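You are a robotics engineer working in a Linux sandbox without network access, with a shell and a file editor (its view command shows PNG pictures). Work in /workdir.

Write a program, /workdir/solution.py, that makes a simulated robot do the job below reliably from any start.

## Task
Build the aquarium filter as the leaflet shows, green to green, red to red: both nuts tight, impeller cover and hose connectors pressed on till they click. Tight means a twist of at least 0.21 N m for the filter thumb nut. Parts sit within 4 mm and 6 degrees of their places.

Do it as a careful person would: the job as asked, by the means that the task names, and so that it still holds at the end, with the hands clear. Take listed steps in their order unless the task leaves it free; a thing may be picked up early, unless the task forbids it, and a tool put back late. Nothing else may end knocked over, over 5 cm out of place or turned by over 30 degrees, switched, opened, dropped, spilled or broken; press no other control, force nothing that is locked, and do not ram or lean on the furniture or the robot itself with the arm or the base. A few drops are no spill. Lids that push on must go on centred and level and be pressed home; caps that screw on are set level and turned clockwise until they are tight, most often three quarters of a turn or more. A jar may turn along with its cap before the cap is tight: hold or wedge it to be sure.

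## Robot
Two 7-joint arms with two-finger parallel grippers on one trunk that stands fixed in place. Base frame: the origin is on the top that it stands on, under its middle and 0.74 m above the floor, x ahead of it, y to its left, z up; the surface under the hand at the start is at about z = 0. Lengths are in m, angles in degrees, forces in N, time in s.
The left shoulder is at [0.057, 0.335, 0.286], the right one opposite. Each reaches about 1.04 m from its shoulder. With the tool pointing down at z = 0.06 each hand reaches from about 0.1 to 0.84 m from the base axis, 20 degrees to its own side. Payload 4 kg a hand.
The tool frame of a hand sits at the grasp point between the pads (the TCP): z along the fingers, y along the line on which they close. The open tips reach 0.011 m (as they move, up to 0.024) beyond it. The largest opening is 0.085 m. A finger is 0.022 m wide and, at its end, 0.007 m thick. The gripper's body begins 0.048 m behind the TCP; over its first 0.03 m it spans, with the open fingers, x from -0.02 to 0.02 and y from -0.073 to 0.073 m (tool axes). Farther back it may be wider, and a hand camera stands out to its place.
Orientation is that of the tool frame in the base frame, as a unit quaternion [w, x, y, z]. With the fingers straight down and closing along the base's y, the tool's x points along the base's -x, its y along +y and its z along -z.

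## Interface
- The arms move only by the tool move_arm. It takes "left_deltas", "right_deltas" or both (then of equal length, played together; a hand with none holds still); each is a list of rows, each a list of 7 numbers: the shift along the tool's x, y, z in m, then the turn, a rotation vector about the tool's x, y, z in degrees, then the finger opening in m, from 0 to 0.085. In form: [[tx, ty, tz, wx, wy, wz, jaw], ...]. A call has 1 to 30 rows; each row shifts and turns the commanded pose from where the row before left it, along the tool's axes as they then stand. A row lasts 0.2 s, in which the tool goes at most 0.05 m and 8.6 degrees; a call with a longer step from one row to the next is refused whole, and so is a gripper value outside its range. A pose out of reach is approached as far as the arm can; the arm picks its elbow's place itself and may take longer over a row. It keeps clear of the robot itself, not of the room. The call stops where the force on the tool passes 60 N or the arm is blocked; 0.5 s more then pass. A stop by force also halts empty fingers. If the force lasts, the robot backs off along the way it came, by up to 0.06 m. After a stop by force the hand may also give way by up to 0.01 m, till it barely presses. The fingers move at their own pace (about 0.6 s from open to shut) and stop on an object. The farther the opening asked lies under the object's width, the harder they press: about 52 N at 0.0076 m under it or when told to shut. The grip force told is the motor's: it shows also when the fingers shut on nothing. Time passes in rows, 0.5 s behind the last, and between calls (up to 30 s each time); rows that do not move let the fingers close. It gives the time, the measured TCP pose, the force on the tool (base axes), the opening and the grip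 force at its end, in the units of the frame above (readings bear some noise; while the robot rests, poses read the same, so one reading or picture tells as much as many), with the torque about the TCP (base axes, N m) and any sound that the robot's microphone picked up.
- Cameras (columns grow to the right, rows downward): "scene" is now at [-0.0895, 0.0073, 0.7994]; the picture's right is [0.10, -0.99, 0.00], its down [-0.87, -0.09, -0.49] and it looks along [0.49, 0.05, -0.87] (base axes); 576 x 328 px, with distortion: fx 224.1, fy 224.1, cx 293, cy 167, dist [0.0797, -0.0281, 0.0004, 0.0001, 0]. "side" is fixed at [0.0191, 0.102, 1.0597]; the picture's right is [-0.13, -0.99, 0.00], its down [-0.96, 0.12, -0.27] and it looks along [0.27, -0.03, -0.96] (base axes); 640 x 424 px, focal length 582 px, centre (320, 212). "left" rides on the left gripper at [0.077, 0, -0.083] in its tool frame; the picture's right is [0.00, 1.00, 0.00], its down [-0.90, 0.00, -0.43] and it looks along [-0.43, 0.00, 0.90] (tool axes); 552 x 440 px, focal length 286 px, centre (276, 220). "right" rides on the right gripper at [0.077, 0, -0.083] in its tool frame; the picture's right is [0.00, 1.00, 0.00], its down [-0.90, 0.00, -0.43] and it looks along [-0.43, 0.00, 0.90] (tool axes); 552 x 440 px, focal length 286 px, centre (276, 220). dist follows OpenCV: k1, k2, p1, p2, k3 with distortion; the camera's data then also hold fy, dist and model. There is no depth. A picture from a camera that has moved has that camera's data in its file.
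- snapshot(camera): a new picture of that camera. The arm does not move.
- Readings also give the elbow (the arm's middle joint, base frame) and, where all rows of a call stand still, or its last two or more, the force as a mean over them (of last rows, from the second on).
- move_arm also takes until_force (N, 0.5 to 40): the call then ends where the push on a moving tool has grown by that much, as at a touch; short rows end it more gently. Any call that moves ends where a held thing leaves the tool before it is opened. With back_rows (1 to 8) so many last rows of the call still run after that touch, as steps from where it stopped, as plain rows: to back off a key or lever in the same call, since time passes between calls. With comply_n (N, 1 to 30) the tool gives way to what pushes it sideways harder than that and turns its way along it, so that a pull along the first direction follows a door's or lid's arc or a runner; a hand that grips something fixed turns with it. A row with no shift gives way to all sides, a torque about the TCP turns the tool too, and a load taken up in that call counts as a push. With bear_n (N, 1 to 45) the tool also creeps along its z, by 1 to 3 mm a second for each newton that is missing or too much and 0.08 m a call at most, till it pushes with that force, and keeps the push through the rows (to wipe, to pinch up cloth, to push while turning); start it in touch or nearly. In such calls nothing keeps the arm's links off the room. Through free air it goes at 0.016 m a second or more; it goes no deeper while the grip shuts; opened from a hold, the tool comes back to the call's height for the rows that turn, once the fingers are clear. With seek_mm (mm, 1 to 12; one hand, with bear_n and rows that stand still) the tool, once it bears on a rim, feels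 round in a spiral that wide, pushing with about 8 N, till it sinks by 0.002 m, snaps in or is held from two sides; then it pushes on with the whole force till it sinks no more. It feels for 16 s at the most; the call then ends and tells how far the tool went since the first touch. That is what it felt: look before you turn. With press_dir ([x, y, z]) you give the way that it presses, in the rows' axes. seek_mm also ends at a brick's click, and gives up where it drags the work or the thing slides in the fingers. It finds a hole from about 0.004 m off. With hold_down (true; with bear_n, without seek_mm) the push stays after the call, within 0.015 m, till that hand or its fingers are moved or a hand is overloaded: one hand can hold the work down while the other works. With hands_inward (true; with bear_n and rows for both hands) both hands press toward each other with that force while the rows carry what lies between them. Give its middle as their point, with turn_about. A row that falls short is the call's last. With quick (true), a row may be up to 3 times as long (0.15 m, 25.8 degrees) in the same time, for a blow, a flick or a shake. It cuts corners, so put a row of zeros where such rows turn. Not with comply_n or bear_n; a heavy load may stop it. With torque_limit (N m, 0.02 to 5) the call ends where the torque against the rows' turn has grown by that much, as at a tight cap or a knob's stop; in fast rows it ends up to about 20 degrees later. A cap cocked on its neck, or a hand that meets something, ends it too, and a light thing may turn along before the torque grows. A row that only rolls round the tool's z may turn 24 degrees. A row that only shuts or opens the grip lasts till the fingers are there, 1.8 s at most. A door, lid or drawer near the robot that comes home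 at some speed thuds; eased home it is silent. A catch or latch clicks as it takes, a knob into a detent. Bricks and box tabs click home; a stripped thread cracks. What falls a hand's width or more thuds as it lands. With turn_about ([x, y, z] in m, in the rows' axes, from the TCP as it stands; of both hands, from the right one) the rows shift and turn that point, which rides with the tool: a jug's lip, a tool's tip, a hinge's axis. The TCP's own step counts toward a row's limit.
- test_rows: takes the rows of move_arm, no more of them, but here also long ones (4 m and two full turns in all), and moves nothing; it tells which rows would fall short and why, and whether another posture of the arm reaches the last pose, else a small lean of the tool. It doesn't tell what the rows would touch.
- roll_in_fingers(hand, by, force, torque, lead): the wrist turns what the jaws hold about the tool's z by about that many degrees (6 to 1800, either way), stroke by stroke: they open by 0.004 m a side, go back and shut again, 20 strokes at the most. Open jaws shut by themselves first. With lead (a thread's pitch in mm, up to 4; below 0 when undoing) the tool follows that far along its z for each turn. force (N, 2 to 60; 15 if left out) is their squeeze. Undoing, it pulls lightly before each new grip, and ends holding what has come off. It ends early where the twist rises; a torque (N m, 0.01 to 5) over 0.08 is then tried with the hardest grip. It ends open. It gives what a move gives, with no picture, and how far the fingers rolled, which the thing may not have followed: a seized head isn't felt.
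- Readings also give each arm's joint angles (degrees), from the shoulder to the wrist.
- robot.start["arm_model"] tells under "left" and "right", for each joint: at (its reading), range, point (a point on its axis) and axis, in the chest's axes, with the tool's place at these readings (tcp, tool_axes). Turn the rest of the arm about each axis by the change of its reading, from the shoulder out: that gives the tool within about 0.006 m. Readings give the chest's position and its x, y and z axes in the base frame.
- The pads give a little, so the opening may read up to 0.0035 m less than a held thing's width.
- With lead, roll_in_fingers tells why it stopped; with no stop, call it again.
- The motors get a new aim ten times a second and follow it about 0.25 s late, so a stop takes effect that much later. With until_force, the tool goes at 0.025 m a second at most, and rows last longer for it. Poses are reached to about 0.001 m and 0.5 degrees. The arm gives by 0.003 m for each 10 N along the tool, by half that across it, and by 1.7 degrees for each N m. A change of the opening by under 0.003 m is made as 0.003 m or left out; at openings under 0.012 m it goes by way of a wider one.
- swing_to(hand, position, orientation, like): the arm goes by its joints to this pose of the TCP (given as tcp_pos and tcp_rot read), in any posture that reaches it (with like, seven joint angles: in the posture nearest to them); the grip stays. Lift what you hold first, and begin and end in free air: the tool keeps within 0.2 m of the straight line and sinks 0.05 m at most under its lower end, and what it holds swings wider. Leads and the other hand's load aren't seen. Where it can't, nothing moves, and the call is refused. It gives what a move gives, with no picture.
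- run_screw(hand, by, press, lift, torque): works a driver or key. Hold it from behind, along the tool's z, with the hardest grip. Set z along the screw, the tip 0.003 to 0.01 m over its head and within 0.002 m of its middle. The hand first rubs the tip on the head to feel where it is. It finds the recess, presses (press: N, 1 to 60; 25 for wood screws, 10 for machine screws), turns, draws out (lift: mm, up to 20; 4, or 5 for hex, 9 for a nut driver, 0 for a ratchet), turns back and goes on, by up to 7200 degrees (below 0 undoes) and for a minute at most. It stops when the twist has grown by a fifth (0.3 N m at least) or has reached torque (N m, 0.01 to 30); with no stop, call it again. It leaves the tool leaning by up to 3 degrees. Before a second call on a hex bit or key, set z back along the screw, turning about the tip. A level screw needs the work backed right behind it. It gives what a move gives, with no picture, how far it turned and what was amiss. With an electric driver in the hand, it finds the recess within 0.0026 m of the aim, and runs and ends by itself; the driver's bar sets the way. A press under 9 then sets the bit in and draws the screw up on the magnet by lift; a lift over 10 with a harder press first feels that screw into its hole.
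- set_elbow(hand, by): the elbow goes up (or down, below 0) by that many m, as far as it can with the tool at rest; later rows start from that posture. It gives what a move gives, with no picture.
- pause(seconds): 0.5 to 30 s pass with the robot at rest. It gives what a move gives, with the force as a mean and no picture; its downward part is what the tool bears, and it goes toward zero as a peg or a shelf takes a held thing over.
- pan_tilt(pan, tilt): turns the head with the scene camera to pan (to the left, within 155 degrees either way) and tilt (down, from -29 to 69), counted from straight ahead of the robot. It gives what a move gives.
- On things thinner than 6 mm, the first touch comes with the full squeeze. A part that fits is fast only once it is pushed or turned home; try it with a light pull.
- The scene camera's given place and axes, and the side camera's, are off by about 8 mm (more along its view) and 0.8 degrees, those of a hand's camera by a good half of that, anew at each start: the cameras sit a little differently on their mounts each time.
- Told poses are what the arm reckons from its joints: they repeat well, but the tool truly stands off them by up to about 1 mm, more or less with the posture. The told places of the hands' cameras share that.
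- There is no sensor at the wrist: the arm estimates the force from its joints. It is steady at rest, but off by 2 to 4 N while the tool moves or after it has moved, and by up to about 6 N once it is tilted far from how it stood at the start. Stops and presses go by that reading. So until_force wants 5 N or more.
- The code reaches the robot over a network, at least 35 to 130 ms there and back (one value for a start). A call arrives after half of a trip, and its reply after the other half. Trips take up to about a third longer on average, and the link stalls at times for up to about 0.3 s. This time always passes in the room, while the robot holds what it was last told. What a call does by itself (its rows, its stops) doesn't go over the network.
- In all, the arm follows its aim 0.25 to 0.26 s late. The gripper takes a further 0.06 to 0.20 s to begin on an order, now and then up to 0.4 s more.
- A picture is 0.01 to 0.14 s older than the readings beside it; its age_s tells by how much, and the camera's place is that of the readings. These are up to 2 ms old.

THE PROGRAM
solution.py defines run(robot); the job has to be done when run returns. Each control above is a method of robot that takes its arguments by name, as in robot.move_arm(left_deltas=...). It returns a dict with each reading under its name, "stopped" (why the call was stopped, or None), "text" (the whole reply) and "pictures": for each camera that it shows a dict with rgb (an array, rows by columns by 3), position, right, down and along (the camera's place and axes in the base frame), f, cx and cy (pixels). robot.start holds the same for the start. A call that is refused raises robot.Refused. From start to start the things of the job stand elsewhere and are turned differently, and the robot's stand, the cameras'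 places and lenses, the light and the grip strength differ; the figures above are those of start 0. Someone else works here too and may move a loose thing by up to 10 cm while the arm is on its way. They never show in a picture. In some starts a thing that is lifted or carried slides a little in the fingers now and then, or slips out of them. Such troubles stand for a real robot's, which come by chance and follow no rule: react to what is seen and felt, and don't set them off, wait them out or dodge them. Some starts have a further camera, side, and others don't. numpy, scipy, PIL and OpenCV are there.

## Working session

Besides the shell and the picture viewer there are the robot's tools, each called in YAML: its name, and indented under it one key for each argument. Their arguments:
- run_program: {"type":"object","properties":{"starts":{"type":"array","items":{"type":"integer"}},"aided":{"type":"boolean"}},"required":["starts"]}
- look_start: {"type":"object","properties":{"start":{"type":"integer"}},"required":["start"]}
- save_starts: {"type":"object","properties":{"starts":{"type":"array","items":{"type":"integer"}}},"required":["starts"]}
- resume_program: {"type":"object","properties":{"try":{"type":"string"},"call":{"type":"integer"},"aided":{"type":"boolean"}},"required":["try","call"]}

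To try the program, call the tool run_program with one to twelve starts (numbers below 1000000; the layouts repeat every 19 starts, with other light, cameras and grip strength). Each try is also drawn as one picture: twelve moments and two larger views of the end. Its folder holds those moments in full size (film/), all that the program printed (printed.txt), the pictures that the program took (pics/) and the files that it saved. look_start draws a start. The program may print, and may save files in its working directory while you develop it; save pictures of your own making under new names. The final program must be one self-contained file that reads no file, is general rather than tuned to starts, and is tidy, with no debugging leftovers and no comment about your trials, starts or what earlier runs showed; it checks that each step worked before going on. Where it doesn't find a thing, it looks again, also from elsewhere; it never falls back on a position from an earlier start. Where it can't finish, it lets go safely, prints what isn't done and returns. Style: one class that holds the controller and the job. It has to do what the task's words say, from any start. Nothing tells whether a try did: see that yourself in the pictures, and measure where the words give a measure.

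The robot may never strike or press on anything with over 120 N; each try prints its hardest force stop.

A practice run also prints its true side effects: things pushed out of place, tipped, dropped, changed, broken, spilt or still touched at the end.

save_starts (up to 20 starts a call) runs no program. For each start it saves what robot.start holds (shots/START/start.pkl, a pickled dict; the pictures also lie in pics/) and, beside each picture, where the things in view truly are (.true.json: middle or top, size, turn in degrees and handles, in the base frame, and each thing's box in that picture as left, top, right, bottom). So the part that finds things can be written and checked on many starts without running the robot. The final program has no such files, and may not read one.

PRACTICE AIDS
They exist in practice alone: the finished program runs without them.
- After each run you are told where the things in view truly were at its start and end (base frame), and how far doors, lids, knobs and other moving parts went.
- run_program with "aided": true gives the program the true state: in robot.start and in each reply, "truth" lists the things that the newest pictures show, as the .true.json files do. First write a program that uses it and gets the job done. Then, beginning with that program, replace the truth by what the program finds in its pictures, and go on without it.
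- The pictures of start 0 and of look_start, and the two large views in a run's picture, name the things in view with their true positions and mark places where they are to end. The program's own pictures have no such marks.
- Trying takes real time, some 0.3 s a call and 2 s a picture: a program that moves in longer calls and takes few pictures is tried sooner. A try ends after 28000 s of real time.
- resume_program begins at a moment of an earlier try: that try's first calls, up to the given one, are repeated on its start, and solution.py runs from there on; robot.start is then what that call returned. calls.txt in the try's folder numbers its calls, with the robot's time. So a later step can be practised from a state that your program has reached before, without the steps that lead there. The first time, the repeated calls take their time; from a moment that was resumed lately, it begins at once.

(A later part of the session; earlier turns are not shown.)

```bash
cd /workdir && cat src/a_geometry.py src/b_models.py src/e_arm.py
```

```text
import functools
import itertools
import math
from types import SimpleNamespace as Record

import cv2
import numpy as np
from scipy import ndimage
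from scipy.spatial.distance import cdist
from scipy.spatial.transform import Rotation

MM = 0.001
X, Y, Z = np.eye(3)


# ---------------------------------------------------------------- poses

def turn(axis, degrees):
    """Pose that turns about an axis through the origin."""
    return pose(rotation=cv2.Rodrigues(np.asarray(axis, float) * math.radians(degrees))[0])


def pose(x=0.0, y=0.0, z=0.0, rotation=None):
    result = np.eye(4)
    result[:3, 3] = x, y, z
    if rotation is not None:
        result[:3, :3] = rotation
    return result


def inverse(frame):
    return pose(*(-frame[:3, 3] @ frame[:3, :3]), frame[:3, :3].T)


def carry(frame, points):
    return np.asarray(points) @ frame[:3, :3].T + frame[:3, 3]


def nudge(twist):
    """Pose for a small shift (m) and rotation vector (rad)."""
    return pose(*twist[:3], cv2.Rodrigues(np.array(twist[3:], float))[0])


def twist_of(frame):
    return np.r_[frame[:3, 3], Rotation.from_matrix(frame[:3, :3]).as_rotvec()]


def adjoint(frame):
    """Matrix that rewrites a twist given in the frame into the axes that the frame is given in."""
    result = np.kron(np.eye(2), frame[:3, :3])
    result[:3, 3:] = np.cross(frame[:3, 3], frame[:3, :3].T).T
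    return result


def gap_between(first, second):
    """Distance (m) and angle (degrees) between two poses."""
    twist = twist_of(inverse(first) @ second)
    return np.linalg.norm(twist[:3]), math.degrees(np.linalg.norm(twist[3:]))


def heading(vector):
    return math.degrees(math.atan2(vector[1], vector[0]))


def angle(first, second):
    return math.degrees(math.atan2(np.linalg.norm(np.cross(first, second)), np.dot(first, second)))


# ---------------------------------------------------------------- shapes (sizes in mm)

def span(size):
    return np.array((-size, size) if np.isscalar(size) else size, float) * MM


def block(x, y, z, frame=np.eye(4), drawn=True):
    """Box; each extent is a range or a half size. Only drawn solids lend their edges to a fit."""
    ends = np.array([span(x), span(y), span(z)])
    return Record(frame=frame @ pose(*ends.mean(1)), half=np.diff(ends)[:, 0] / 2, radii=None, drawn=drawn)


def drum(z, radius, x=0, y=0, drawn=True):
    """Upright cylinder, or cone if two radii are given."""
    radii, ends = np.broadcast_to(np.array(radius, float) * MM, 2), span(z)
    half = np.array([radii.mean(), radii.mean(), (ends[1] - ends[0]) / 2])
    return Record(frame=pose(x * MM, y * MM, ends.mean()), half=half, radii=radii, drawn=drawn)


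def ring(z, radius, x=0, y=0):
    """Circle on a level face: the rim of a hole or of a painted disc."""
    return drum((z, z), radius, x, y)


def corners(solid):
    return carry(solid.frame, solid.half * list(itertools.product((-1, 1), repeat=3)))


def outline(solid, step):
    """Points on a solid's edges, each with the normals of the two faces that meet there."""
    rows = []
    if solid.radii is None:
        for along, first, second in ((0, 1, 2), (1, 2, 0), (2, 0, 1)):
            count = max(1, round(2 * solid.half[along] / step))
            places = np.outer((np.arange(count) + 0.5) * 2 / count - 1, np.eye(3)[along])
            for a, b in itertools.product((-1, 1), repeat=2):
                one, other = a * np.eye(3)[first], b * np.eye(3)[second]
                rows += [((place + one + other) * solid.half, one, other) for place in places]
    else:
        for side, radius in list(zip((-1, 1), solid.radii))[0 if solid.half[2] else 1:]:
            for phi in np.linspace(0, 2 * np.pi, max(12, round(2 * np.pi * radius / step)), endpoint=False):
                out = np.array([math.cos(phi), math.sin(phi), 0])
                rows.append((out * radius + side * solid.half[2] * Z, out, side * Z))
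    rows = np.array(rows) @ solid.frame[:3, :3].T
    rows[:, 0] += solid.frame[:3, 3]
    return rows


def shape(*solids, step=2.0):
    """Union of solids with the sampled edges that show on it."""
    bodies = [solid for solid in solids if solid.half[2] > 0]
    made = Record(solids=solids, step=step * MM,
                  frames=np.array([inverse(solid.frame) for solid in bodies]),
                  halves=np.array([solid.half for solid in bodies]),
                  round=np.array([solid.radii is not None for solid in bodies]))
    edges = [np.zeros((0, 3, 3))]
    for solid in solids:
        if solid.drawn:
            rows = outline(solid, made.step)
            if solid.half[2]:
                filled = sum(distance(made, rows[:, 0] + 0.3 * MM * (a * rows[:, 1] + b * rows[:, 2])) < 0
                             for a, b in ((1, 1), (1, -1), (-1, 1)))
                rows = rows[filled % 2 == 0]
            edges.append(rows)
    made.edges = np.concatenate(edges)
    made.corners = np.concatenate([corners(solid) for solid in bodies])
    return made


def lines(*ends, step=1.5):
    """Shape that consists of bare edges, each given by its two ends."""
    made, edges = shape(block(0.1, 0.1, 0.1), step=step), []
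    for start, end in np.array(ends) * MM:
        length = np.linalg.norm(end - start)
        frame = Rotation.align_vectors([(end - start) / length], [Z])[0].as_matrix()
        edges += [(point, frame[:, 0], frame[:, 1]) for point in np.linspace(start, end, round(length / made.step))]
    made.edges = np.array(edges)
    return made


def skin(form, step=6 * MM):
    """Points all over a shape's surface."""
    low, high = form.corners.min(0), form.corners.max(0)
    axes = [np.linspace(a, b, 2 + int((b - a) / step)) for a, b in zip(low, high)]
    points = np.stack(np.meshgrid(*axes), -1).reshape(-1, 3)
    return np.r_[points[np.abs(distance(form, points) + step / 2) < step * 0.51], form.edges[:, 0]]


def in_solids(form, points):
    """Points in the frame of each solid of a shape."""
    return points @ form.frames[:, :3, :3].transpose(0, 2, 1) + form.frames[:, None, :3, 3]


def distance(form, points):
    """Signed distance of points from a shape."""
    local = np.abs(in_solids(form, points))
    local[form.round, :, 0] = np.hypot(local[form.round, :, 0], local[form.round, :, 1])
    local[form.round, :, 1] = -1
    beyond = local - form.halves[:, None]
    return (np.linalg.norm(np.maximum(beyond, 0), axis=2) + np.minimum(beyond.max(2), 0)).min(0)


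def hidden(form, points, eye, swell):
    """Which points the shape, swollen by so much, hides from the eye."""
    start = in_solids(form, points)
    way = in_solids(form, eye[None]) - start + 1e-12
    half = np.maximum(form.halves + swell, 1e-6)[:, None]
    one, other = (-half - start) / way, (half - start) / way
    enter, leave = np.minimum(one, other), np.maximum(one, other)
    flat, drift = start[form.round, :, :2], way[form.round, :, :2]
    a, b = (drift ** 2).sum(2), (flat * drift).sum(2)
    root = np.sqrt(np.maximum(b ** 2 - a * ((flat ** 2).sum(2) - half[form.round, :, 0] ** 2), 0))
    enter[form.round, :, 0], leave[form.round, :, 0] = (-b - root) / a, (-b + root) / a
    return (np.maximum(enter.max(2), 0) < np.minimum(leave.min(2), 1)).any(0)


def edges_from(form, eye):
    """Edge points and their face normals that show from the eye, the sides of round solids included."""
    edges = [form.edges]
    for solid in form.solids:
        if solid.drawn and solid.radii is not None and solid.half[2] > form.step / 2:
            local = eye - solid.frame[:3, 3]
            spread = math.acos(min(1.0, solid.half[0] / (math.hypot(*local[:2]) + 1e-9)))
            count = max(1, round(2 * solid.half[2] / form.step))
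            share = (np.arange(count)[:, None] + 0.5) / count
            for phi in math.atan2(local[1], local[0]) + np.array([-spread, spread]):
                out = np.array([math.cos(phi), math.sin(phi), 0])
                low, high = (out * solid.radii[:, None] + np.outer((-1, 1), Z) * solid.half[2])
                points = solid.frame[:3, 3] + low + share * (high - low)
                normals = np.broadcast_to([out, np.cross(Z, out)], (count, 2, 3))
                edges.append(np.concatenate([points[:, None], normals], 1))
    edges = np.concatenate(edges)
    return edges[~hidden(form, edges[:, 0], eye, -0.25 * MM)]


EDGE_CONTRAST = 8.0
EDGE_NOISE = 1.0
ELBOW_SWINGS = np.tile(np.arange(-60, 61, 10), 2)
LEVEL = np.eye(4)
DOWN = pose(rotation=np.diag([-1.0, 1.0, -1.0]))
HANDS = ('left', 'right')
OTHER = {'left': 'right', 'right': 'left'}
PARKING = {'left': pose(0.25, 0.7, 0.42) @ turn(Z, -120) @ DOWN, 'right': pose(0.25, -0.7, 0.42) @ turn(Z, 120) @ DOWN}
OPEN = 0.085
BITE = 0.008
MOUNT = pose(0.077, 0, -0.083) @ turn(Y, -25.48) @ turn(Z, 90)
MOUNT_DOUBT = np.diag([0.003, 0.003, 0.007, *np.radians([0.4] * 3)])
BODY_MARGIN = 0.01
TRAVEL_HEIGHT = 0.2
SURVEY_HEIGHT = 0.42
SURVEY = [(0.25, 0.65, 180), (0.35, 0.7, -90), (0.3, 0.45, 0), (0.3, 0.38, 180), (0.55, 0.45, 180), (0.55, 0.12, 180),
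          (0.25, 0.12, 180), (0.35, 0, 90), (0.25, 0.12, 0)]
GIVE = 0.0003
SNAP_ON = ('cover', 'red connector', 'green connector')
PITCH = 2
THREAD = 1700
TIGHT = 0.3
TRIES = 9
KNOWN, WOOD, DARK, PALE, RED, ORANGE, YELLOW, GREEN, TEAL, BLUE = 2 ** np.arange(10)
WOOD_COLOUR = np.array([205, 160, 95], np.float32)
CELL = 0.004
MAP_CORNER, MAP_SIZE = np.array([-0.16, -0.96]), (240, 480)


def fingertip(gap):
    """How far the fingertips reach beyond the TCP at an opening."""
    return math.sqrt(0.0575 ** 2 - (gap / 2 - 0.0057) ** 2) - 0.033


CASE = shape(block((-119, -100), 45, (0, 70)), block((100, 119), 45, (0, 70)),
             block(100, (-45, -41), (0, 70)), block(100, (41, 45), (0, 70)), block(100, 41, (0, 6), drawn=False),
             block((41, 100), 41, (6, 60)), drum((60, 68), 19.5, 71), ring(68, 16.5, 71),
             drum((70, 120), 3, -110), drum((70, 120), 3, 110),
             *[block((x - 1.5, x + 1.5), y, (6, 68)) for x in (-56.4, -48.2, -2.7, 5.5) for y in ((-41, -37.3), (37.3, 41))], step=3)
LID = shape(block(119, 45, (0, 36)), block(21.5, 6, (36, 55.5)), *[s for x in (-58, 58) for s in
            (drum((36, 47.5), 7.1, x), ring(36.7, 17.4, x), ring(47.5, 4.4, x))], ring(36, 4.1, -110), ring(36, 4.1, 110), step=3)
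FOAM = shape(block(18.9, 38.9, (0.3, 89.3)), step=3)
CARBON = shape(block(15.2, 39.3, (0, 90)), step=3)
GRID = shape(block(2, 40, (0, 90)), step=3)
STAND = shape(block(65, 48, (0, 5)), drum((5, 22), 10.4, 45), ring(22, 8, 45),
              *[block((x - 1.5, x + 1.5), 35, (5, 26)) for x in (-54.5, -45.5, -9.5, -0.5)], step=3)
COVER = shape(drum((0, 20.5), 22), drum((20.5, 33), 8), ring(33, 5.3))
NUT = shape(drum((0, 4), 8), drum((4, 17), 13.75), ring(0, 3.5), ring(17, 3.5), step=1.5)
IMPELLER = shape(drum((0, 28), 7), drum((28, 30), 14.5), drum((30, 43), 4.9),
                 *[block(14.3, 1, (30, 43), turn(Z, a)) for a in (0, 60, 120)], step=1.5)
CONNECTOR = shape(drum((0, 22), 11.8), drum((22, 24.5), (11.8, 9), drawn=False), ring(0, 7.7), drum((24.5, 42), 6.7, drawn=False),
                  drum((42, 48), (7.6, 6.3), drawn=False), drum((29, 42), 7.6), ring(48, 6.3), ring(48, 4.7), step=1.5)


PADS = lines(*[((x0, side * y0, z0), (x1, side * y1, z1)) for side in (-1, 1) for x0, y0, z0, x1, y1, z1 in (
    (-11, 43.05, -25, -11, 43.05, 4), (-5, 43.05, 10.9, 5, 43.05, 10.9), (11, 44.3, -25, 11, 44.3, 5),
    (11, 49.55, -25, 11, 49.55, -5), (11, 45, -26.9, 11, 49, -26.9))])


@functools.lru_cache
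def gripper(gap, whole=False):
    """The fingers and their linkage at an opening; whole, also the camera and the wrist."""
    tip, side = fingertip(gap) / MM, gap / 2 / MM
    boxes = [(11, (side, side + 7), (tip - 38, tip)), (8, (side + 7, side + 11), (tip - 40, tip - 9)),
             (19, (side + 2, side + 17), (tip - 60, tip - 39)), (14, (side, side + 30), (tip - 60, tip - 46)),
             (20, (min(side, 10), 73), (-100, tip - 58))]
    solids = [block(x, sorted(way * np.array(y)), z, drawn=False) for x, y, z in boxes for way in (-1, 1)]
    solids += [block(32, 42, (-140, -64), drawn=False)]
    if whole:
        solids += [block((30, 97), 18, (-108, -66), drawn=False), block((30, 84), 47, (-168, -125), drawn=False),
                   drum((-350, -120), 49, drawn=False)]
    return shape(*solids)


# ---------------------------------------------------------------- arm kinematics

def spins(axis, degrees):
    """Rotation matrices about one axis for an array of angles."""
    cross = np.cross(np.eye(3), axis)
    radians = np.radians(degrees)[..., None, None]
    return np.eye(3) + np.sin(radians) * cross + (1 - np.cos(radians)) * (cross @ cross)


def arm_chain(model, chest):
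    """The told arm model, stretched out to zero joint angles."""
    back, axes, points = np.eye(4), [], []
    for axis, point, reading in zip(model['axis'], model['point'], model['at']):
        axes.append(back[:3, :3] @ axis / np.linalg.norm(axis))
        points.append(carry(back, np.add(point, chest)))
        back = pose(*points[-1]) @ turn(axes[-1], -reading) @ pose(*-points[-1]) @ back
    tool = back @ pose(*np.add(model['tcp'], chest), np.transpose(model['tool_axes']))
    return Record(axes=np.array(axes), points=np.array(points), tool=tool, limits=np.array(model['range']))


def forward(chain, joints):
    """Tool poses and the places of the joints for an array of joint angles."""
    rotation = np.eye(3)
    places = [np.broadcast_to(chain.points[0], joints.shape[:-1] + (3,))]
    for k, link in enumerate(np.diff(np.r_[chain.points, [chain.tool[:3, 3]]], axis=0)):
        rotation = rotation @ spins(chain.axes[k], joints[..., k])
        places.append(places[-1] + rotation @ link)
    tools = np.zeros(joints.shape[:-1] + (4, 4))
    tools[..., :3, :3], tools[..., :3, 3], tools[..., 3, 3] = rotation @ chain.tool[:3, :3], places[-1], 1
    return tools, np.stack(places[:-1], -2)


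def postures(chain, tools):
    """Joint angles for each tool pose, each swing of the elbow and both bends of the shoulder.

    Also gives how many degrees each posture keeps from the joints' limits (below zero: out of reach).
    """
    tools = np.asarray(tools)[:, None]
    shoulder = np.r_[chain.points[0, :2], chain.points[1, 2]]
    upper, lower, hand = np.diff(np.r_[chain.points[1::2, 2], chain.tool[2, 3]])
    swing, bend = np.radians(ELBOW_SWINGS)[:, None], np.repeat((1, -1), len(ELBOW_SWINGS) // 2)
    aim = tools[..., :3, 3] + 0 * swing
    for _ in range(3):
        line = aim - hand * tools[..., :3, 2] - shoulder
        reach = np.linalg.norm(line, axis=-1, keepdims=True)
        unit = line / reach
        side = np.cross(unit, Z)
        side /= np.linalg.norm(side, axis=-1, keepdims=True) + 1e-9
        lean = np.clip((upper ** 2 + reach ** 2 - lower ** 2) / (2 * upper * reach), -1, 1)
        elbow = lean * unit + np.sqrt(1 - lean ** 2) * (np.cos(swing) * np.cross(side, unit) + np.sin(swing) * side)
        rotation, joints = np.eye(3), []
        for k, way, sign in ((0, elbow, bend), (2, line - upper * elbow, 1), (4, tools[..., :3, 2], 1)):
            way = (way[..., None, :] @ rotation)[..., 0, :]
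            fall = np.cross(chain.axes[k + 1], Z)
            joints.append(np.degrees(np.arctan2(sign * (way @ np.cross(chain.axes[k], fall)), sign * (way @ fall))))
            joints.append(sign * np.degrees(np.arctan2(np.hypot(way[..., 0], way[..., 1]), way[..., 2])))
            rotation = rotation @ spins(chain.axes[k], joints[-2]) @ spins(chain.axes[k + 1], joints[-1])
        way = (tools[..., None, :3, 0] @ rotation)[..., 0, :]
        joints.append(np.degrees(np.arctan2(way @ np.cross(chain.axes[6], chain.tool[:3, 0]), way @ chain.tool[:3, 0])))
        joints = np.stack(joints, -1)
        miss = tools[..., :3, 3] - forward(chain, joints)[0][..., :3, 3]
        aim = aim + miss
    room = np.minimum(joints - chain.limits[:, 0], chain.limits[:, 1] - joints)
    room[..., 3] = np.minimum(room[..., 3], joints[..., 3] - 20)
    return joints, np.where(np.linalg.norm(miss, axis=-1) < 0.01, room.min(-1), -1)
```

```bash
cd /workdir && cat src/f_parts.py src/g_builder.py
```

```text
# ---------------------------------------------------------------- the parts and their places

def grips(width, tip, squeeze, leans, yaws=(0,), fits=True, base=LEVEL):
    """Ways to hold a part, each with the tool's pose in the part's frame.

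    The fingers close on the width, by squeeze more than that, and reach down to the height tip over the base (all in
    mm). They lean about the line on which they close. With a grip that fits, the part can go into the filter.
    """
    made = []
    for yaw, lean in itertools.product(yaws, sorted({sign * lean for lean in leans for sign in (1, -1)})):
        corner = BITE * abs(math.cos(math.radians(lean))) + 11 * MM * abs(math.sin(math.radians(lean)))
        pinch = base @ turn(Z, yaw) @ pose(z=tip * MM + corner) @ turn(Y, lean)
        made.append(Record(frame=pinch @ pose(z=fingertip(width * MM) - BITE) @ DOWN, width=width * MM,
                           squeeze=squeeze * MM, lean=abs(lean), fits=fits))
    return made


def kind(form, colours, marks=(), tilts=(LEVEL,), yaws=(0,), holds=(), entry=0):
    """A sort of part: how it looks, how it can lie, and how it is held.

    Marks are colours with the shapes that show them. Turned by the yaws it looks the same, and a plain box does so
    upside down too. Entry is how far (mm) over its seat it first meets the filter.
    """
    rim = np.concatenate([outline(solid, 0.002)[:, 0] for solid in form.solids])
    middle, upright = (rim.min(0) + rim.max(0)) / 2, [turn(Z, yaw) for yaw in yaws]
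    overturned = [twin @ pose(z=2 * middle[2]) @ turn(Y, 180) for twin in upright if len(form.solids) == 1]
    rests = [pose(*-carry(tilt, middle)[:2], -carry(tilt, rim)[:, 2].min()) @ tilt for tilt in tilts]
    return Record(form=form, skin=skin(form), middle=middle, size=np.linalg.norm((rim - middle), axis=1).max(),
                  colours=colours, marks=[(shown, skin(mark)) for shown, mark in ((colours, form), *marks)], rests=rests,
                  upright=upright, twins=upright + overturned, round=len(yaws) > 6, grips=holds, entry=entry * MM)


def with_part(sort, part, seat):
    """The filter's kind once a part sits in it."""
    added = [Record(**{**vars(solid), 'frame': seat @ solid.frame}) for solid in part.form.solids]
    return kind(shape(*sort.form.solids, *added, step=3), sort.colours)


def medium(form, colours, thickness, squeeze):
    return kind(form, colours, tilts=(LEVEL, turn(Y, 90), turn(X, 90)), yaws=(0, 180), entry=90,
                holds=grips(78.7, 70, squeeze, (0, 15, 30, 45)) + grips(78.7, 60, squeeze, (60, 90), fits=False)
                + grips(thickness, 65, min(squeeze, 10), (0, 30, 45, 60, 90), [90], False))


def connector(colours, mark):
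    by_barbs, by_socket = grips(15, 26, 6, [0]), grips(23.6, 1.5, 4, (20, 40, 50, 60, 80, 100, 120), fits=False)
    by_ends = grips(48, -6, 4, (0, 15), (90, 270), False, pose(z=24 * MM) @ turn(Y, 90))
    return kind(CONNECTOR, colours, [(mark, CONNECTOR)], (LEVEL, turn(Y, 101)), ALL_ROUND, by_barbs + by_socket + by_ends, 11)


ALL_ROUND = range(0, 360, 30)
TUMBLING = (20, 35, 45, 55, 75, 90, 105, 120, 135)
KINDS = {
    'case': kind(CASE, PALE | DARK | ORANGE | BLUE | RED | GREEN,
                 holds=[grip for y in (-43, 43) for grip in grips(4, 52, 4, (0, 20), (0, 180), False, pose(-25 * MM, y * MM))]),
    'lid': kind(LID, DARK | RED | GREEN, [(RED, shape(drum((36, 38), 16, 58))), (GREEN, shape(drum((36, 38), 16, -58)))],
                (LEVEL, turn(X, 90), turn(X, -90)), holds=grips(43, 38, 7, (0, 15, 30, 45), (90, 270)), entry=50),
    'carbon cartridge': medium(CARBON, ORANGE, 30.4, 3),
    'blue foam': medium(FOAM, BLUE, 38.8, 20),
    'black foam': medium(FOAM, DARK, 38.8, 20),
    'stand': kind(STAND, TEAL | PALE | DARK, [(TEAL, shape(block((5, 65), 48, (0, 5))))]),
    'grid': kind(GRID, PALE | DARK, tilts=[turn(Y, 90)], yaws=(0, 180), holds=grips(80, 70, 3, (0, 15, 30, 45)), entry=64),
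    'cover': kind(COVER, PALE, tilts=[turn(Y, tilt) for tilt in (0, 90, 138, 180)], yaws=ALL_ROUND, entry=15,
                  holds=grips(16, 21.5, 6, [0]) + grips(44, 1.5, 4, TUMBLING, fits=False)),
    'nut': kind(NUT, PALE, tilts=[turn(Y, tilt) for tilt in (0, 90, 180)], yaws=ALL_ROUND, entry=14,
                holds=grips(27, 4, 4, [0]) + grips(27, 1.5, 4, TUMBLING, fits=False)),
    'impeller': kind(IMPELLER, YELLOW | DARK, [(YELLOW, shape(drum((28, 43), 12)))], 
                     [turn(Y, tilt) for tilt in (0, 76, 180)], range(0, 360, 60),
                     grips(26, 36, 2.5, [0]) + grips(28, 20, 5, TUMBLING, fits=False)
                     + grips(14, 1.5, 4, (75, 90, 105), fits=False), entry=36),
    'red connector': connector(RED | ORANGE, RED),
    'green connector': connector(GREEN, GREEN),
}
STAND_SLOTS = (pose(-5 * MM, 0, 5 * MM), pose(-50 * MM, 0, 5 * MM))
LEAFLET = [('impeller', 71, 32.5), ('cover', 71, 60.5), ('grid', 1.4, 6), ('grid', -52.3, 6), ('carbon cartridge', 24, 6),
           ('blue foam', -25.4, 6), ('black foam', -79, 6), ('lid', 0, 70), ('nut', 110, 106), ('nut', -110, 106),
           ('red connector', 58, 106.7), ('green connector', -58, 106.7)]


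def near_by(sort, frame, views, shift):
    """Fits a standing part that should be within the shift of a pose, but may have been pushed farther."""
    close = match(sort, frame, views, play(sort, frame, shift, 0.0006))
    starts = [pose(*0.012 * np.array(step)) @ frame for step in itertools.product((-1, 0, 1), repeat=2)]
    rough = max((match(sort, start, views, play(sort, start, 0.005), 24) for start in starts), key=lambda found: found.worth)
    far = match(sort, rough.frame, views, play(sort, rough.frame, 0.001, 0.0006))
    return far if far.worth > close.worth + 0.05 and far.count > 0.8 * close.count else close


def in_fingers(load, views, slides, swivels):
    """Fits a held part, starting from slides along the fingers and swivels between them; small changes are preferred."""
    sort, tool = load.part.sort, views[0].tool
    if sort.form is FOAM:
        half = np.where(np.abs(load.hold[1, :3]) > 0.7, views[0].gap / 2, FOAM.halves[0]) / MM
        sort = Record(**{**vars(sort), 'form': shape(block(*half, pose(*sort.middle)), step=3)})
    pinch, fits = pose(z=fingertip(load.grip.width) - BITE), []
    before = inverse(pinch) @ load.hold
    for slide, swivel in itertools.product(slides, swivels):
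        start = pose(z=slide) @ turn(Y, swivel) @ before
        freedom = np.diag([0.002, 0.0002, 0.002, *np.radians([0.3, 2.5, 0.5])]) @ adjoint(inverse(start)).T
        found = fit(sort.form, tool @ pinch @ start, views, freedom, 14)
        shift, turned = gap_between(tool @ pinch, found.frame @ inverse(before))
        found.fill = fill(sort, found.frame, views)
        found.worth = found.score + (found.fill - halo(sort, found.frame, views)) / 3 - 3 * shift - turned / 250
        fits.append(found)
    return max(fits, key=lambda found: found.worth)


def in_seat(sort, seat, views):
    """Fits a part at all heights at which it can stick over its seat; the seat itself is preferred."""
    fits = []
    for height in np.arange(0, sort.entry + 0.008, 0.005):
        start = raised(seat, height)
        fits.append(match(sort, start, views, play(sort, start, 0.0004 if sort.round else 0.001, 0.0012), 8))
        fits[-1].worth -= 0.1 * (fits[-1].frame[2, 3] > seat[2, 3] + 0.003)
    return best_of(fits)


def raised(frame, height):
    return pose(z=height) @ frame


def at_height(frame, height):
    return raised(frame, height - frame[2, 3])


def beads(points, radius):
    """Balls (x, y, z, radius) strung closely along a line through the points."""
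    string = np.concatenate([np.linspace(a, b, 2 + int(np.linalg.norm(np.subtract(b, a)) / 0.02))
                             for a, b in itertools.pairwise(points)])
    return np.c_[string, np.full(len(string), radius)]


def clearance(form, frames, balls):
    """How far the shape keeps from the balls, at each of its poses."""
    low, high = form.corners.min(0), form.corners.max(0)
    gaps = []
    for frame in frames:
        local = carry(inverse(frame), balls[:, :3])
        near = (np.maximum(low - local, local - high).max(1) - balls[:, 3]) < 0.04
        gaps.append((distance(form, local[near]) - balls[near, 3]).min(initial=0.04))
    return np.array(gaps)


def lowest(form, frame):
    return carry(frame, form.corners)[:, 2].min()


def points_down(tool):
    """Whether a tool pose reaches down steeply enough, with its fingers closing along a level line."""
    return tool[2, 2] < -0.42 and abs(tool[2, 1]) < 0.25


# ---------------------------------------------------------------- the robot and its job

class FilterBuilder:
    """Drives the two arms and builds the filter. A setback raises RuntimeError, and the step is tried again."""

    def __init__(self, robot):
        self.robot, self.reading = robot, robot.start
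        self.chains = {hand: arm_chain(robot.start['arm_model'][hand], robot.start['chest position']) for hand in HANDS}
        self.aims = {hand: self.tool(hand) for hand in HANDS}
        self.jaw = {hand: OPEN for hand in HANDS}
        self.cameras = {}
        self.hand, self.load = 'right', None
        self.parts = [Record(name=name, sort=sort, frame=None, lost=True, fast=False, rolled=0)
                      for name, sort in KINDS.items() for _ in range(2 if name in ('grid', 'nut') else 1)]
        self.filter = self.parts[0]
        self.clutter = np.zeros((0, 4))
        self.spots = np.zeros((0, 2))
        self.bodies = {hand: self.body(hand) for hand in HANDS}
        self.tried = []

    # ------------------------------------------------------------ controller

    @staticmethod
    def expect(condition, trouble):
        if not condition:
            raise RuntimeError(trouble)

    def call(self, control, **arguments):
        self.reading = getattr(self.robot, control)(**arguments)
        if self.load and self.load.part.name in SNAP_ON:
            self.load.part.fast |= any(word in str(self.reading.get('heard')) for word in ('snap', 'click'))
        return self.reading['stopped']

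    def tool(self, hand=None):
        hand = hand or self.hand
        w, x, y, z = self.reading[hand + '_tcp_rot']
        return pose(*self.reading[hand + '_tcp_pos'], Rotation.from_quat([x, y, z, w]).as_matrix())

    def joints(self, hand):
        return np.array(self.reading[hand + '_joint angles'])

    def felt(self, name):
        return self.reading[f'{self.hand}_{name}']

    @property
    def aim(self):
        """The commanded pose of the working hand, which the rows of its next call start from."""
        return self.aims[self.hand]

    def follow(self, goal):
        shift, turned = gap_between(goal, self.tool())
        self.aims[self.hand] = goal if shift < 0.0025 and turned < 1.2 else self.tool()

    def glide(self, goal, pace=0.035, **options):
        """Moves the tool straight to the goal, by the pace (m) a row at most; tells why it stopped short, if it did."""
        start = self.aim
        twist = twist_of(inverse(start) @ goal)
        count = max(1, math.ceil(max(np.linalg.norm(twist[:3]) / pace, np.linalg.norm(twist[3:]) / 0.12) - 1e-6))
        rows = np.array([[*(twist[:3] @ nudge(twist * k / count)[:3, :3] / count), *np.degrees(twist[3:] / count),
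                          self.jaw[self.hand]] for k in range(count)])
        for first in range(0, count, 30):
            stopped = self.call('move_arm', **{self.hand + '_deltas': rows[first:first + 30].tolist()}, **options)
            if 'left the tool' in str(stopped) and self.grasps():
                self.aims[self.hand] = self.tool()
                return self.glide(goal, pace, **options)
            if stopped:
                got = (inverse(start) @ self.tool())[:3, 3]
                goal = start @ nudge(twist * (got @ twist[:3]) / (twist[:3] @ twist[:3] + 1e-12))
                break
        self.follow(goal)
        return stopped

    def move(self, goal, pace=0.035):
        """Moves all the way. After a press the arm's own aim lies under the tool, and a second go makes up for that."""
        for _ in range(2):
            stopped = self.glide(goal, pace)
            self.expect(not stopped, stopped)
            if gap_between(goal, self.tool())[0] < 0.004:
                return
        raise RuntimeError('the hand fell short')

    def feel(self, goal, pace, force):
        """Moves till the push has grown by the force; tells whether it met something."""
        stopped = self.glide(goal, pace, until_force=force)
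        self.expect('left the tool' not in str(stopped), stopped)
        return bool(stopped)

    def bear(self, force, **options):
        """Pushes straight down with a force for a while."""
        self.call('move_arm', **{self.hand + '_deltas': [[0] * 6 + [self.jaw[self.hand]]] * 5}, bear_n=force,
                  press_dir=(-Z @ self.aim[:3, :3]).tolist(), **options)
        self.aims[self.hand] = self.tool()

    def ease(self):
        """Takes back a push that the arm still keeps up."""
        for _ in range(3):
            if self.felt('wrist_force')[2] > 5:
                self.glide(raised(self.aim, self.felt('wrist_force')[2] * GIVE))

    def set_jaw(self, gap):
        self.jaw[self.hand] = float(np.clip(gap, 0, OPEN))
        self.glide(self.aim)

    def grasps(self):
        return self.felt('finger_force') > 1.5 and self.felt('finger_gap') > 0.002

    def swing(self, joints, splits):
        """Swings to a posture, halving a refused way so many times at most; tells whether the arm got there."""
        goal = forward(self.chains[self.hand], joints)[0]
        x, y, z, w = Rotation.from_matrix(goal[:3, :3]).as_quat().tolist()
        try:
            stopped = self.call('swing_to', hand=self.hand, position=goal[:3, 3].tolist(), orientation=[w, x, y, z],
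                                like=joints.tolist())
        except self.robot.Refused:
            halfway = (self.joints(self.hand) + joints) / 2
            return splits > 0 and self.swing(halfway, splits - 1) and self.swing(joints, splits - 1)
        self.follow(goal)
        self.expect(not stopped, stopped)
        return True

    # ------------------------------------------------------------ keeping clear

    def frame_balls(self):
        """Balls that fill the mast and the arms' pedestals."""
        mast = turn(Z, self.reading['head pan, tilt'][0])
        return np.concatenate([
            beads([(0, 0, 0), (0, 0, 0.07)], 0.047), beads(carry(mast, [(-0.11, 0, 0.1), (0.055, 0, 0.1)]), 0.028),
            beads(carry(mast, [(0, 0, 0.1), (-0.12, 0, 0.8)]), 0.025),
            *[beads([chain.points[0] * (1, 1, 0), chain.points[1]], 0.052) for chain in self.chains.values()]])

    def body(self, hand):
        """Balls that fill the robot's frame and the other arm where it is parked."""
        other = self.chains[OTHER[hand]]
        joints, room = postures(other, [PARKING[OTHER[hand]]])
        tool, places = forward(other, joints[0, room[0].argmax()])
        return np.r_[self.frame_balls(), beads([*places[1::2], tool[:3, 3]], 0.06)]

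    def standing(self, but=None):
        """The parts whose places are known, save the one in the hand."""
        return [part for part in self.parts if not part.lost and part is not but and not (self.load and part is self.load.part)]

    def things(self, but=None):
        """Balls that stand for all that is on the table."""
        skins = [np.pad(carry(part.frame, part.sort.skin), ((0, 0), (0, 1))) for part in self.standing(but)]
        return np.concatenate([self.clutter, *skins])

    def stances(self, hand, goals, rise):
        """For each goal and posture, the joint angles so far over it and how awkward it is to go down from there."""
        joints, room = postures(self.chains[hand], [raised(goal, height) for goal in goals for height in (0, rise)])
        links = forward(self.chains[hand], joints)[1][..., 3:6:2, :]
        forearm = np.linspace(links[..., 0, :], links[..., 1, :], 5)
        body = self.bodies[hand][np.linalg.norm(self.bodies[hand][:, :2] - self.chains[hand].points[0, :2], axis=1) > 0.02]
        apart = (cdist(forearm.reshape(-1, 3), body[:, :3]) - body[:, 3]).min(1).reshape(forearm.shape[:-1]).min(0)
        cost = (np.where(room > 3, np.maximum(25 - room, 0) / 10, np.inf) + np.abs(ELBOW_SWINGS) / 60
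                + np.abs(joints[..., [0, 2, 6]]).sum(-1) / 400 + np.maximum(0.11 - apart, 0) * 60)
        return joints[1::2], cost.reshape(len(goals), 2, -1).max(1)

    def easiest(self, hand, goals, gap, but=None):
        """Cost and number of the tool pose that is easiest to go down to with this opening."""
        numbers = [k for k, goal in enumerate(goals) if points_down(goal)]
        best = (np.inf, None)
        if numbers:
            costs = self.stances(hand, [goals[k] for k in numbers], 0.16)[1].min(1)
            whole, balls = gripper(gap, True), np.r_[self.things(but), self.bodies[hand] + (0, 0, 0, BODY_MARGIN)]
            for cost, k in sorted(zip(costs, numbers)):
                if cost + 1 < best[0] and lowest(whole, goals[k]) > 0:
                    room = clearance(whole, [raised(goals[k], height) for height in (0, 0.02, 0.05, 0.1, 0.17)], balls).min()
                    if room > 0.0007:
                        best = min(best, (cost + 0.02 / min(room, 0.02), k))
        return best

    def travel(self, hand, goal):
        """Gets the other arm out of the way and brings the hand straight over the goal."""
        self.park(OTHER[hand])
        self.hand = hand
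        self.cross(goal)

    def park(self, hand):
        if gap_between(self.tool(hand), PARKING[hand])[0] > 0.02:
            self.hand = hand
            self.cross(PARKING[hand])

    def passes(self, joints):
        """Whether a swing to a posture keeps the hand and its load off the table and all that stands on it."""
        path, balls = forward(self.chains[self.hand], np.linspace(self.joints(self.hand), joints, 30))[0], self.things()
        balls = balls[balls[:, 2] > 0.04]
        swept = [(gripper(self.jaw[self.hand], True), path, balls)]
        if self.load and self.load.hand == self.hand:
            swept.append((self.load.part.sort.form, path @ self.load.hold, np.r_[balls, self.bodies[self.hand]]))
        return all(min(lowest(form, frame) for frame in frames) > 0.07 and clearance(form, frames, others).min() > 0.03
                   for form, frames, others in swept)

    def cross(self, goal):
        """Goes up and across by the lowest and easiest way that is clear, and ends straight over the goal."""
        for splits, height in itertools.product((0, 2), TRAVEL_HEIGHT + np.arange(7) * 0.04):
            if self.aim[2, 3] < height - 0.002:
                stopped = self.glide(at_height(self.aim, height))
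                self.expect(not stopped, stopped)
            (ends,), (cost,) = self.stances(self.hand, [goal], max(0, height - goal[2, 3]))
            cost = cost + np.abs(ends - self.joints(self.hand)).sum(1) / 600
            for k in np.argsort(cost)[:min(4 + 2 * splits, np.isfinite(cost).sum())]:
                if self.passes(ends[k]) and self.swing(ends[k], splits):
                    return
        raise RuntimeError(f'the {self.hand} hand finds no way')
```

```bash
cd /workdir && cat src/h_seeing.py; sed -n 1,140p src/i_job.py
```

```text
    # ------------------------------------------------------------ seeing

    def snap(self):
        """A picture from the working hand's camera at rest."""
        self.call('pause', seconds=0.5)
        picture = self.robot.snapshot(camera=self.hand)['pictures'][self.hand]
        axes = Rotation.from_matrix(np.transpose([picture['right'], picture['down'], picture['along']])).as_matrix()
        arms = [beads(forward(self.chains[hand], self.joints(hand))[1][1:6], 0.05) for hand in HANDS]
        return Record(hand=self.hand, image=picture['rgb'].astype(np.float32), told=pose(*picture['position'], axes),
                      focal=picture['f'], centre=np.array([picture['cx'], picture['cy']]) - 0.5, tool=self.tool(),
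                      gap=self.felt('finger_gap'), body=np.concatenate([self.frame_balls(), *arms]))

    def calibrate(self, views):
        """Finds how a camera sits on its hand from the open fingers, which stand still in all its pictures."""
        told = np.mean([(inverse(view.tool) @ view.told)[:3, 3] for view in views], 0)
        blend = Record(image=np.mean([view.image for view in views], 0), frame=MOUNT, focal=views[0].focal,
                       centre=views[0].centre, hiders=[])
        freedom = MOUNT_DOUBT @ adjoint(MOUNT).T
        rough = [fit(PADS, pose(*MOUNT[:3, 2] * along), [blend], freedom, 40) for along in np.arange(-0.021, 0.022, 0.007)]
        pads = max((fit(PADS, found.frame, [blend], 0.4 * freedom, 8) for found in rough), key=lambda found: found.score)
        return Record(told=pose(*told, MOUNT[:3, :3]), true=inverse(pads.frame) @ MOUNT, score=pads.score,
                      balance=table_balance([view.image for view in views]))

    def develop(self, view):
        """Gives a picture its true pose and its colours."""
        camera = self.cameras[view.hand]
        view.tool = view.told @ inverse(camera.told)
        view.frame = view.tool @ camera.true
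        view.colours = colours_in(view.image * camera.balance)
        view.hiders = [(gripper(view.gap), view.tool)]
        if self.load and self.load.hand == view.hand:
            self.load.part.frame = view.tool @ self.load.hold
        return view

    def look(self):
        return self.develop(self.snap())

    def sight(self, view, part):
        """The view with all other parts as things that may hide this one."""
        others = [(other.sort.form, other.frame) for other in self.parts if other is not part and not other.lost]
        return [Record(**{**vars(view), 'hiders': view.hiders + others})]

    def overview(self, view):
        """Prepares a view for a search by taking the robot and its load out of it."""
        if self.load and self.load.hand == view.hand:
            view.hiders.append((self.load.part.sort.form, view.tool @ self.load.hold))
        for form, frame in view.hiders:
            view.colours[grown(silhouette(view, form, frame), 3)] = 0
        blank_out(view, view.body)
        return view

    def tour(self, hand, goals, enough=None):
        """Pictures from those of the tool poses that the hand can get to."""
        views = []
        for goal in goals:
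            if len(views) != enough and np.isfinite(self.stances(hand, [goal], 0)[1].min()):
                try:
                    self.travel(hand, goal)
                except RuntimeError:
                    continue
                views.append(self.snap())
        return views

    def survey(self):
        """Looks over the whole table with both hands."""
        views = []
        for hand, side in (('right', -1), ('left', 1)):
            taken = self.tour(hand, [pose(x, side * y, SURVEY_HEIGHT) @ turn(Z, side * yaw) @ DOWN for x, y, yaw in SURVEY])
            self.expect(len(taken) > 3, f'the {hand} hand cannot look round')
            if hand not in self.cameras:
                self.cameras[hand] = self.calibrate(taken)
            views += [self.overview(self.develop(view)) for view in taken]
        self.take_stock(views)
        self.clutter = leftovers(views)
        if not len(self.spots):
            feet = [chain.points[0] for chain in self.chains.values()] + [part.frame[:3, 3] for part in self.standing()]
            table = cv2.convexHull(np.float32(feet)[:, :2].copy())
            places = itertools.product(np.arange(0.1, 0.6, 0.03), np.arange(-0.8, 0.8, 0.03))
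            self.spots = np.array([place for place in places if cv2.pointPolygonTest(table, place, False) > 0])

    def take_stock(self, views):
        """Checks the parts that the views show well, and hunts for those that are missing."""
        for part in self.standing():
            if views_on(part.sort, part.frame, views)[1] > 0.8:
                sights = [self.sight(view, part)[0] for view in views]
                part.lost = not match(part.sort, part.frame, sights, play(part.sort, part.frame, 0.002, 0.001), 6).there
        for part in self.standing():
            wipe(views, part.sort, part.frame)
        for part in self.parts:
            if part.lost:
                places = [] if part.frame is None else [part.frame]
                if part.name == 'grid':
                    places += [other.frame @ slot for other in self.standing() if other.name == 'stand' for slot in STAND_SLOTS]
                found = hunt(part.sort, views, places)
                if found:
                    part.frame, part.lost = found.frame, False
                    wipe(views, part.sort, part.frame)

    def find(self, part):
        """Looks for a lost part from all sides of where it last was, and then over the whole table."""
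        if part.lost and part.frame is not None:
            goals = [pose(*part.frame[:2, 3], 0.32) @ turn(Z, yaw) @ pose(-back) @ DOWN
                     for back in (0.04, 0.14, -0.06) for yaw in (0, 180, 90, 270)]
            views = []
            for hand in (self.hand, OTHER[self.hand]):
                views += [self.overview(self.develop(view)) for view in self.tour(hand, goals, 4 - len(views))]
            if views:
                self.take_stock(views)
        if part.lost:
            self.survey()
        self.expect(not part.lost, f'the {part.name} is not to be found')

    def track(self, part, view, shift):
        """Refines the pose of a part that should stand where it was last seen."""
        found = near_by(part.sort, part.frame, self.sight(view, part), shift)
        part.lost = not found.there
        self.expect(found.there, f'the {part.name} is not where it was')
        part.frame = found.frame

    def check_load(self, view):
        """Finds how the part sits in the fingers, where it may have slid or swivelled."""
        load, sights = self.load, self.sight(view, self.load.part)
        self.expect(self.grasps(), f'the {load.part.name} is out of the fingers')
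        found = in_fingers(load, sights, [0], [0])
        if found.score < max(0.55, load.score - 0.08):
            found = in_fingers(load, sights, (-0.006, 0, 0.006, 0.012), range(-32, 33, 8))
        load.sure = found.score > 0.42
        self.expect(load.sure, f'the {load.part.name} is askew in the fingers')
        load.part.frame, load.hold, load.score = found.frame, inverse(view.tool) @ found.frame, found.score

    # ------------------------------------------------------------ choosing grips and places

    def picks(self, part, frame, grips_to_try):
        """For each hand and grip, the easiest way to take a part that lies at this pose."""
        ways, frames = [], [frame @ twin for twin in part.sort.twins]
        for hand, grip in itertools.product(HANDS, grips_to_try):
            tools = [twin @ grip.frame for twin in frames]
            tools = [raised(tool, max(0, MM - lowest(gripper(grip.width), tool))) for tool in tools]
            for gap, squeezed in ((min(OPEN, grip.width + 0.018), 0), (min(OPEN, grip.width + 0.008), 4)):
                cost, k = self.easiest(hand, tools, gap, part)
                if k is not None:
                    cost += squeezed + grip.lean / 15 * grip.fits + 0.5 * (hand != self.hand)
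                    cost += sum(way.hand == hand and way.grip is grip for way in self.tried)
                    ways.append(Record(cost=cost, part=part, hand=hand, grip=grip, gap=gap, twin=part.sort.twins[k],
                                       hold=inverse(tools[k]) @ frames[k], score=0, sure=True))
                    break
        return sorted(ways, key=lambda way: way.cost)

    def placing(self, way, frames):
        """Cost and number of the pose at which a held part is easiest to let go."""
        tools = [frame @ inverse(way.hold) for frame in frames]
        return self.easiest(way.hand, tools, min(OPEN, way.grip.width + 0.007), way.part)

    def seating(self, way, seat):
        """Cost of putting a part in with this hold, and its seat turned the easiest way."""
        seats = [seat @ twin for twin in way.part.sort.upright]
        cost, k = self.placing(way, [self.filter.frame @ raised(turned, 0.002) for turned in seats])
        return (cost, seats[k]) if way.grip.fits and k is not None else (np.inf, None)

    def direct_way(self, part, frame, seat):
        """The easiest way to take a part so that it can go straight into the filter, if there is one."""
        ways = self.picks(part, frame, [grip for grip in part.sort.grips if grip.fits])
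        costs = [way.cost + self.seating(way, seat)[0] for way in ways]
        return ways[np.argmin(costs)] if np.isfinite(costs).any() else None

    def free_spots(self, part):
        """Places on the table with room round them, the roomiest and nearest first."""
        balls = np.r_[self.things(part), self.frame_balls()]
        room = (cdist(self.spots, balls[::3, :2]) - balls[::3, 3]).min(1) - min(part.sort.size, 0.06)
        worth = np.minimum(room, 0.08) - 0.1 * np.linalg.norm(self.spots - part.frame[:2, 3], axis=1)
        chosen = []
        for k in np.argsort(-worth):
            if room[k] > 0.01 and all(np.linalg.norm(self.spots[k] - spot) > 0.05 for spot in chosen):
                chosen.append(self.spots[k])
        return chosen[:25]

    def roomy(self, part, frames):
        """Those of the poses at which a part keeps clear of everything else."""
        rooms = clearance(part.sort.form, frames, np.r_[self.things(part), self.frame_balls()])
        return [frame for frame, room in zip(frames, rooms) if room > 0.008]

    def stopover(self, ways, seat):
        """One of the ways, and a pose on the table from which the part can go in, or else can be stood up."""
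        part = ways[0].part

        def laid(way, rest):
            return [rest @ twin for twin in part.sort.twins if points_down(rest @ twin @ inverse(way.hold))][:1]

        def leads_on(frame):
            if frame[2, 2] > 0.9:
                return self.direct_way(part, frame, seat)
            return any(way.cost < 4 and laid(way, LEVEL) for way in self.picks(part, frame, part.sort.grips))

        spots = self.free_spots(part)
        for rest in part.sort.rests:
            lies = [(way, lie) for way in ways for lie in laid(way, rest)][:4]
            for spot, (way, lie) in itertools.product(spots, lies):
                frames = self.roomy(part, [pose(*spot) @ turn(Z, yaw) @ lie for yaw in ALL_ROUND])
                for _ in range(1 if rest[2, 2] > 0.9 else 6):
                    cost, k = self.placing(way, [raised(frame, 0.003) for frame in frames])
                    if cost > 5:
                        break
                    if leads_on(frames[k]):
                        return way, frames[k]
                    del frames[k]
        raise RuntimeError(f'there is no place to set the {part.name} down')

    # ------------------------------------------------------------ taking and leaving

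    def grasp(self, way):
        part, grip = way.part, way.grip
        part.frame = part.frame @ way.twin
        self.tried.append(way)

        def goal(height):
            return raised(part.frame @ inverse(way.hold), height)

        self.jaw[way.hand] = way.gap
        self.travel(way.hand, goal(0))
        for height, shift in ((0.07, 0.003), (0.025, 0.0012)):
            self.move(goal(height))
            self.track(part, self.look(), shift)
        self.move(goal(0.022))
        met = self.feel(goal(0), 0.004, 8)
        part.lost = met and gap_between(self.tool(), goal(0))[0] > 0.003
        self.expect(not part.lost, f'the fingers met something over the {part.name}')
        self.set_jaw(grip.width - grip.squeeze)
        self.load, way.taken = way, self.aim
        self.expect(self.grasps(), f'the fingers missed the {part.name}')

    def pick(self, way):
        self.grasp(way)
        self.move(raised(self.aim, 0.03), 0.01)
        self.check_load(self.look())

    def let_go(self):
        """Opens the fingers just clear of the part and draws them up off it."""
        load, self.load = self.load, None
        load.part.frame = self.tool() @ load.hold
        self.set_jaw(max(self.felt('finger_gap'), load.grip.width) + 0.007)
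        self.move(raised(self.aim, 0.03), 0.01)
        self.jaw[self.hand] = OPEN
        self.move(raised(self.aim, 0.03))

    def set_down(self, frame):
        """Puts the held part on the table; where its hold is in doubt, the hand feels its way down."""
        load = self.load
        self.travel(load.hand, frame @ inverse(load.hold))
        self.move(raised(frame, 0.04) @ inverse(load.hold))
        if load.sure:
            self.check_load(self.look())
            self.move(raised(frame, 0.005) @ inverse(load.hold), 0.01)
        depth = 0.009 if load.sure else lowest(gripper(load.grip.width), self.aim) - MM
        self.feel(raised(self.aim, -depth), MM, 6)
        self.let_go()
        load.part.frame, load.part.lost = frame, not load.sure

    def unload(self):
        """Sets the held part down on a free place, as it lay when it was taken."""
        part, held = self.load.part, self.load.taken @ self.load.hold
        lie = pose(*-carry(held, part.sort.middle)[:2], -lowest(part.sort.form, held)) @ held
        for spot in self.free_spots(part):
            frames = self.roomy(part, [pose(*spot) @ turn(Z, yaw) @ lie for yaw in ALL_ROUND])
            k = self.placing(self.load, [raised(frame, 0.01) for frame in frames])[1]
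            if k is not None:
                return self.set_down(frames[k])
        raise RuntimeError(f'there is no place to set the {part.name} down')

    # ------------------------------------------------------------ putting in
```

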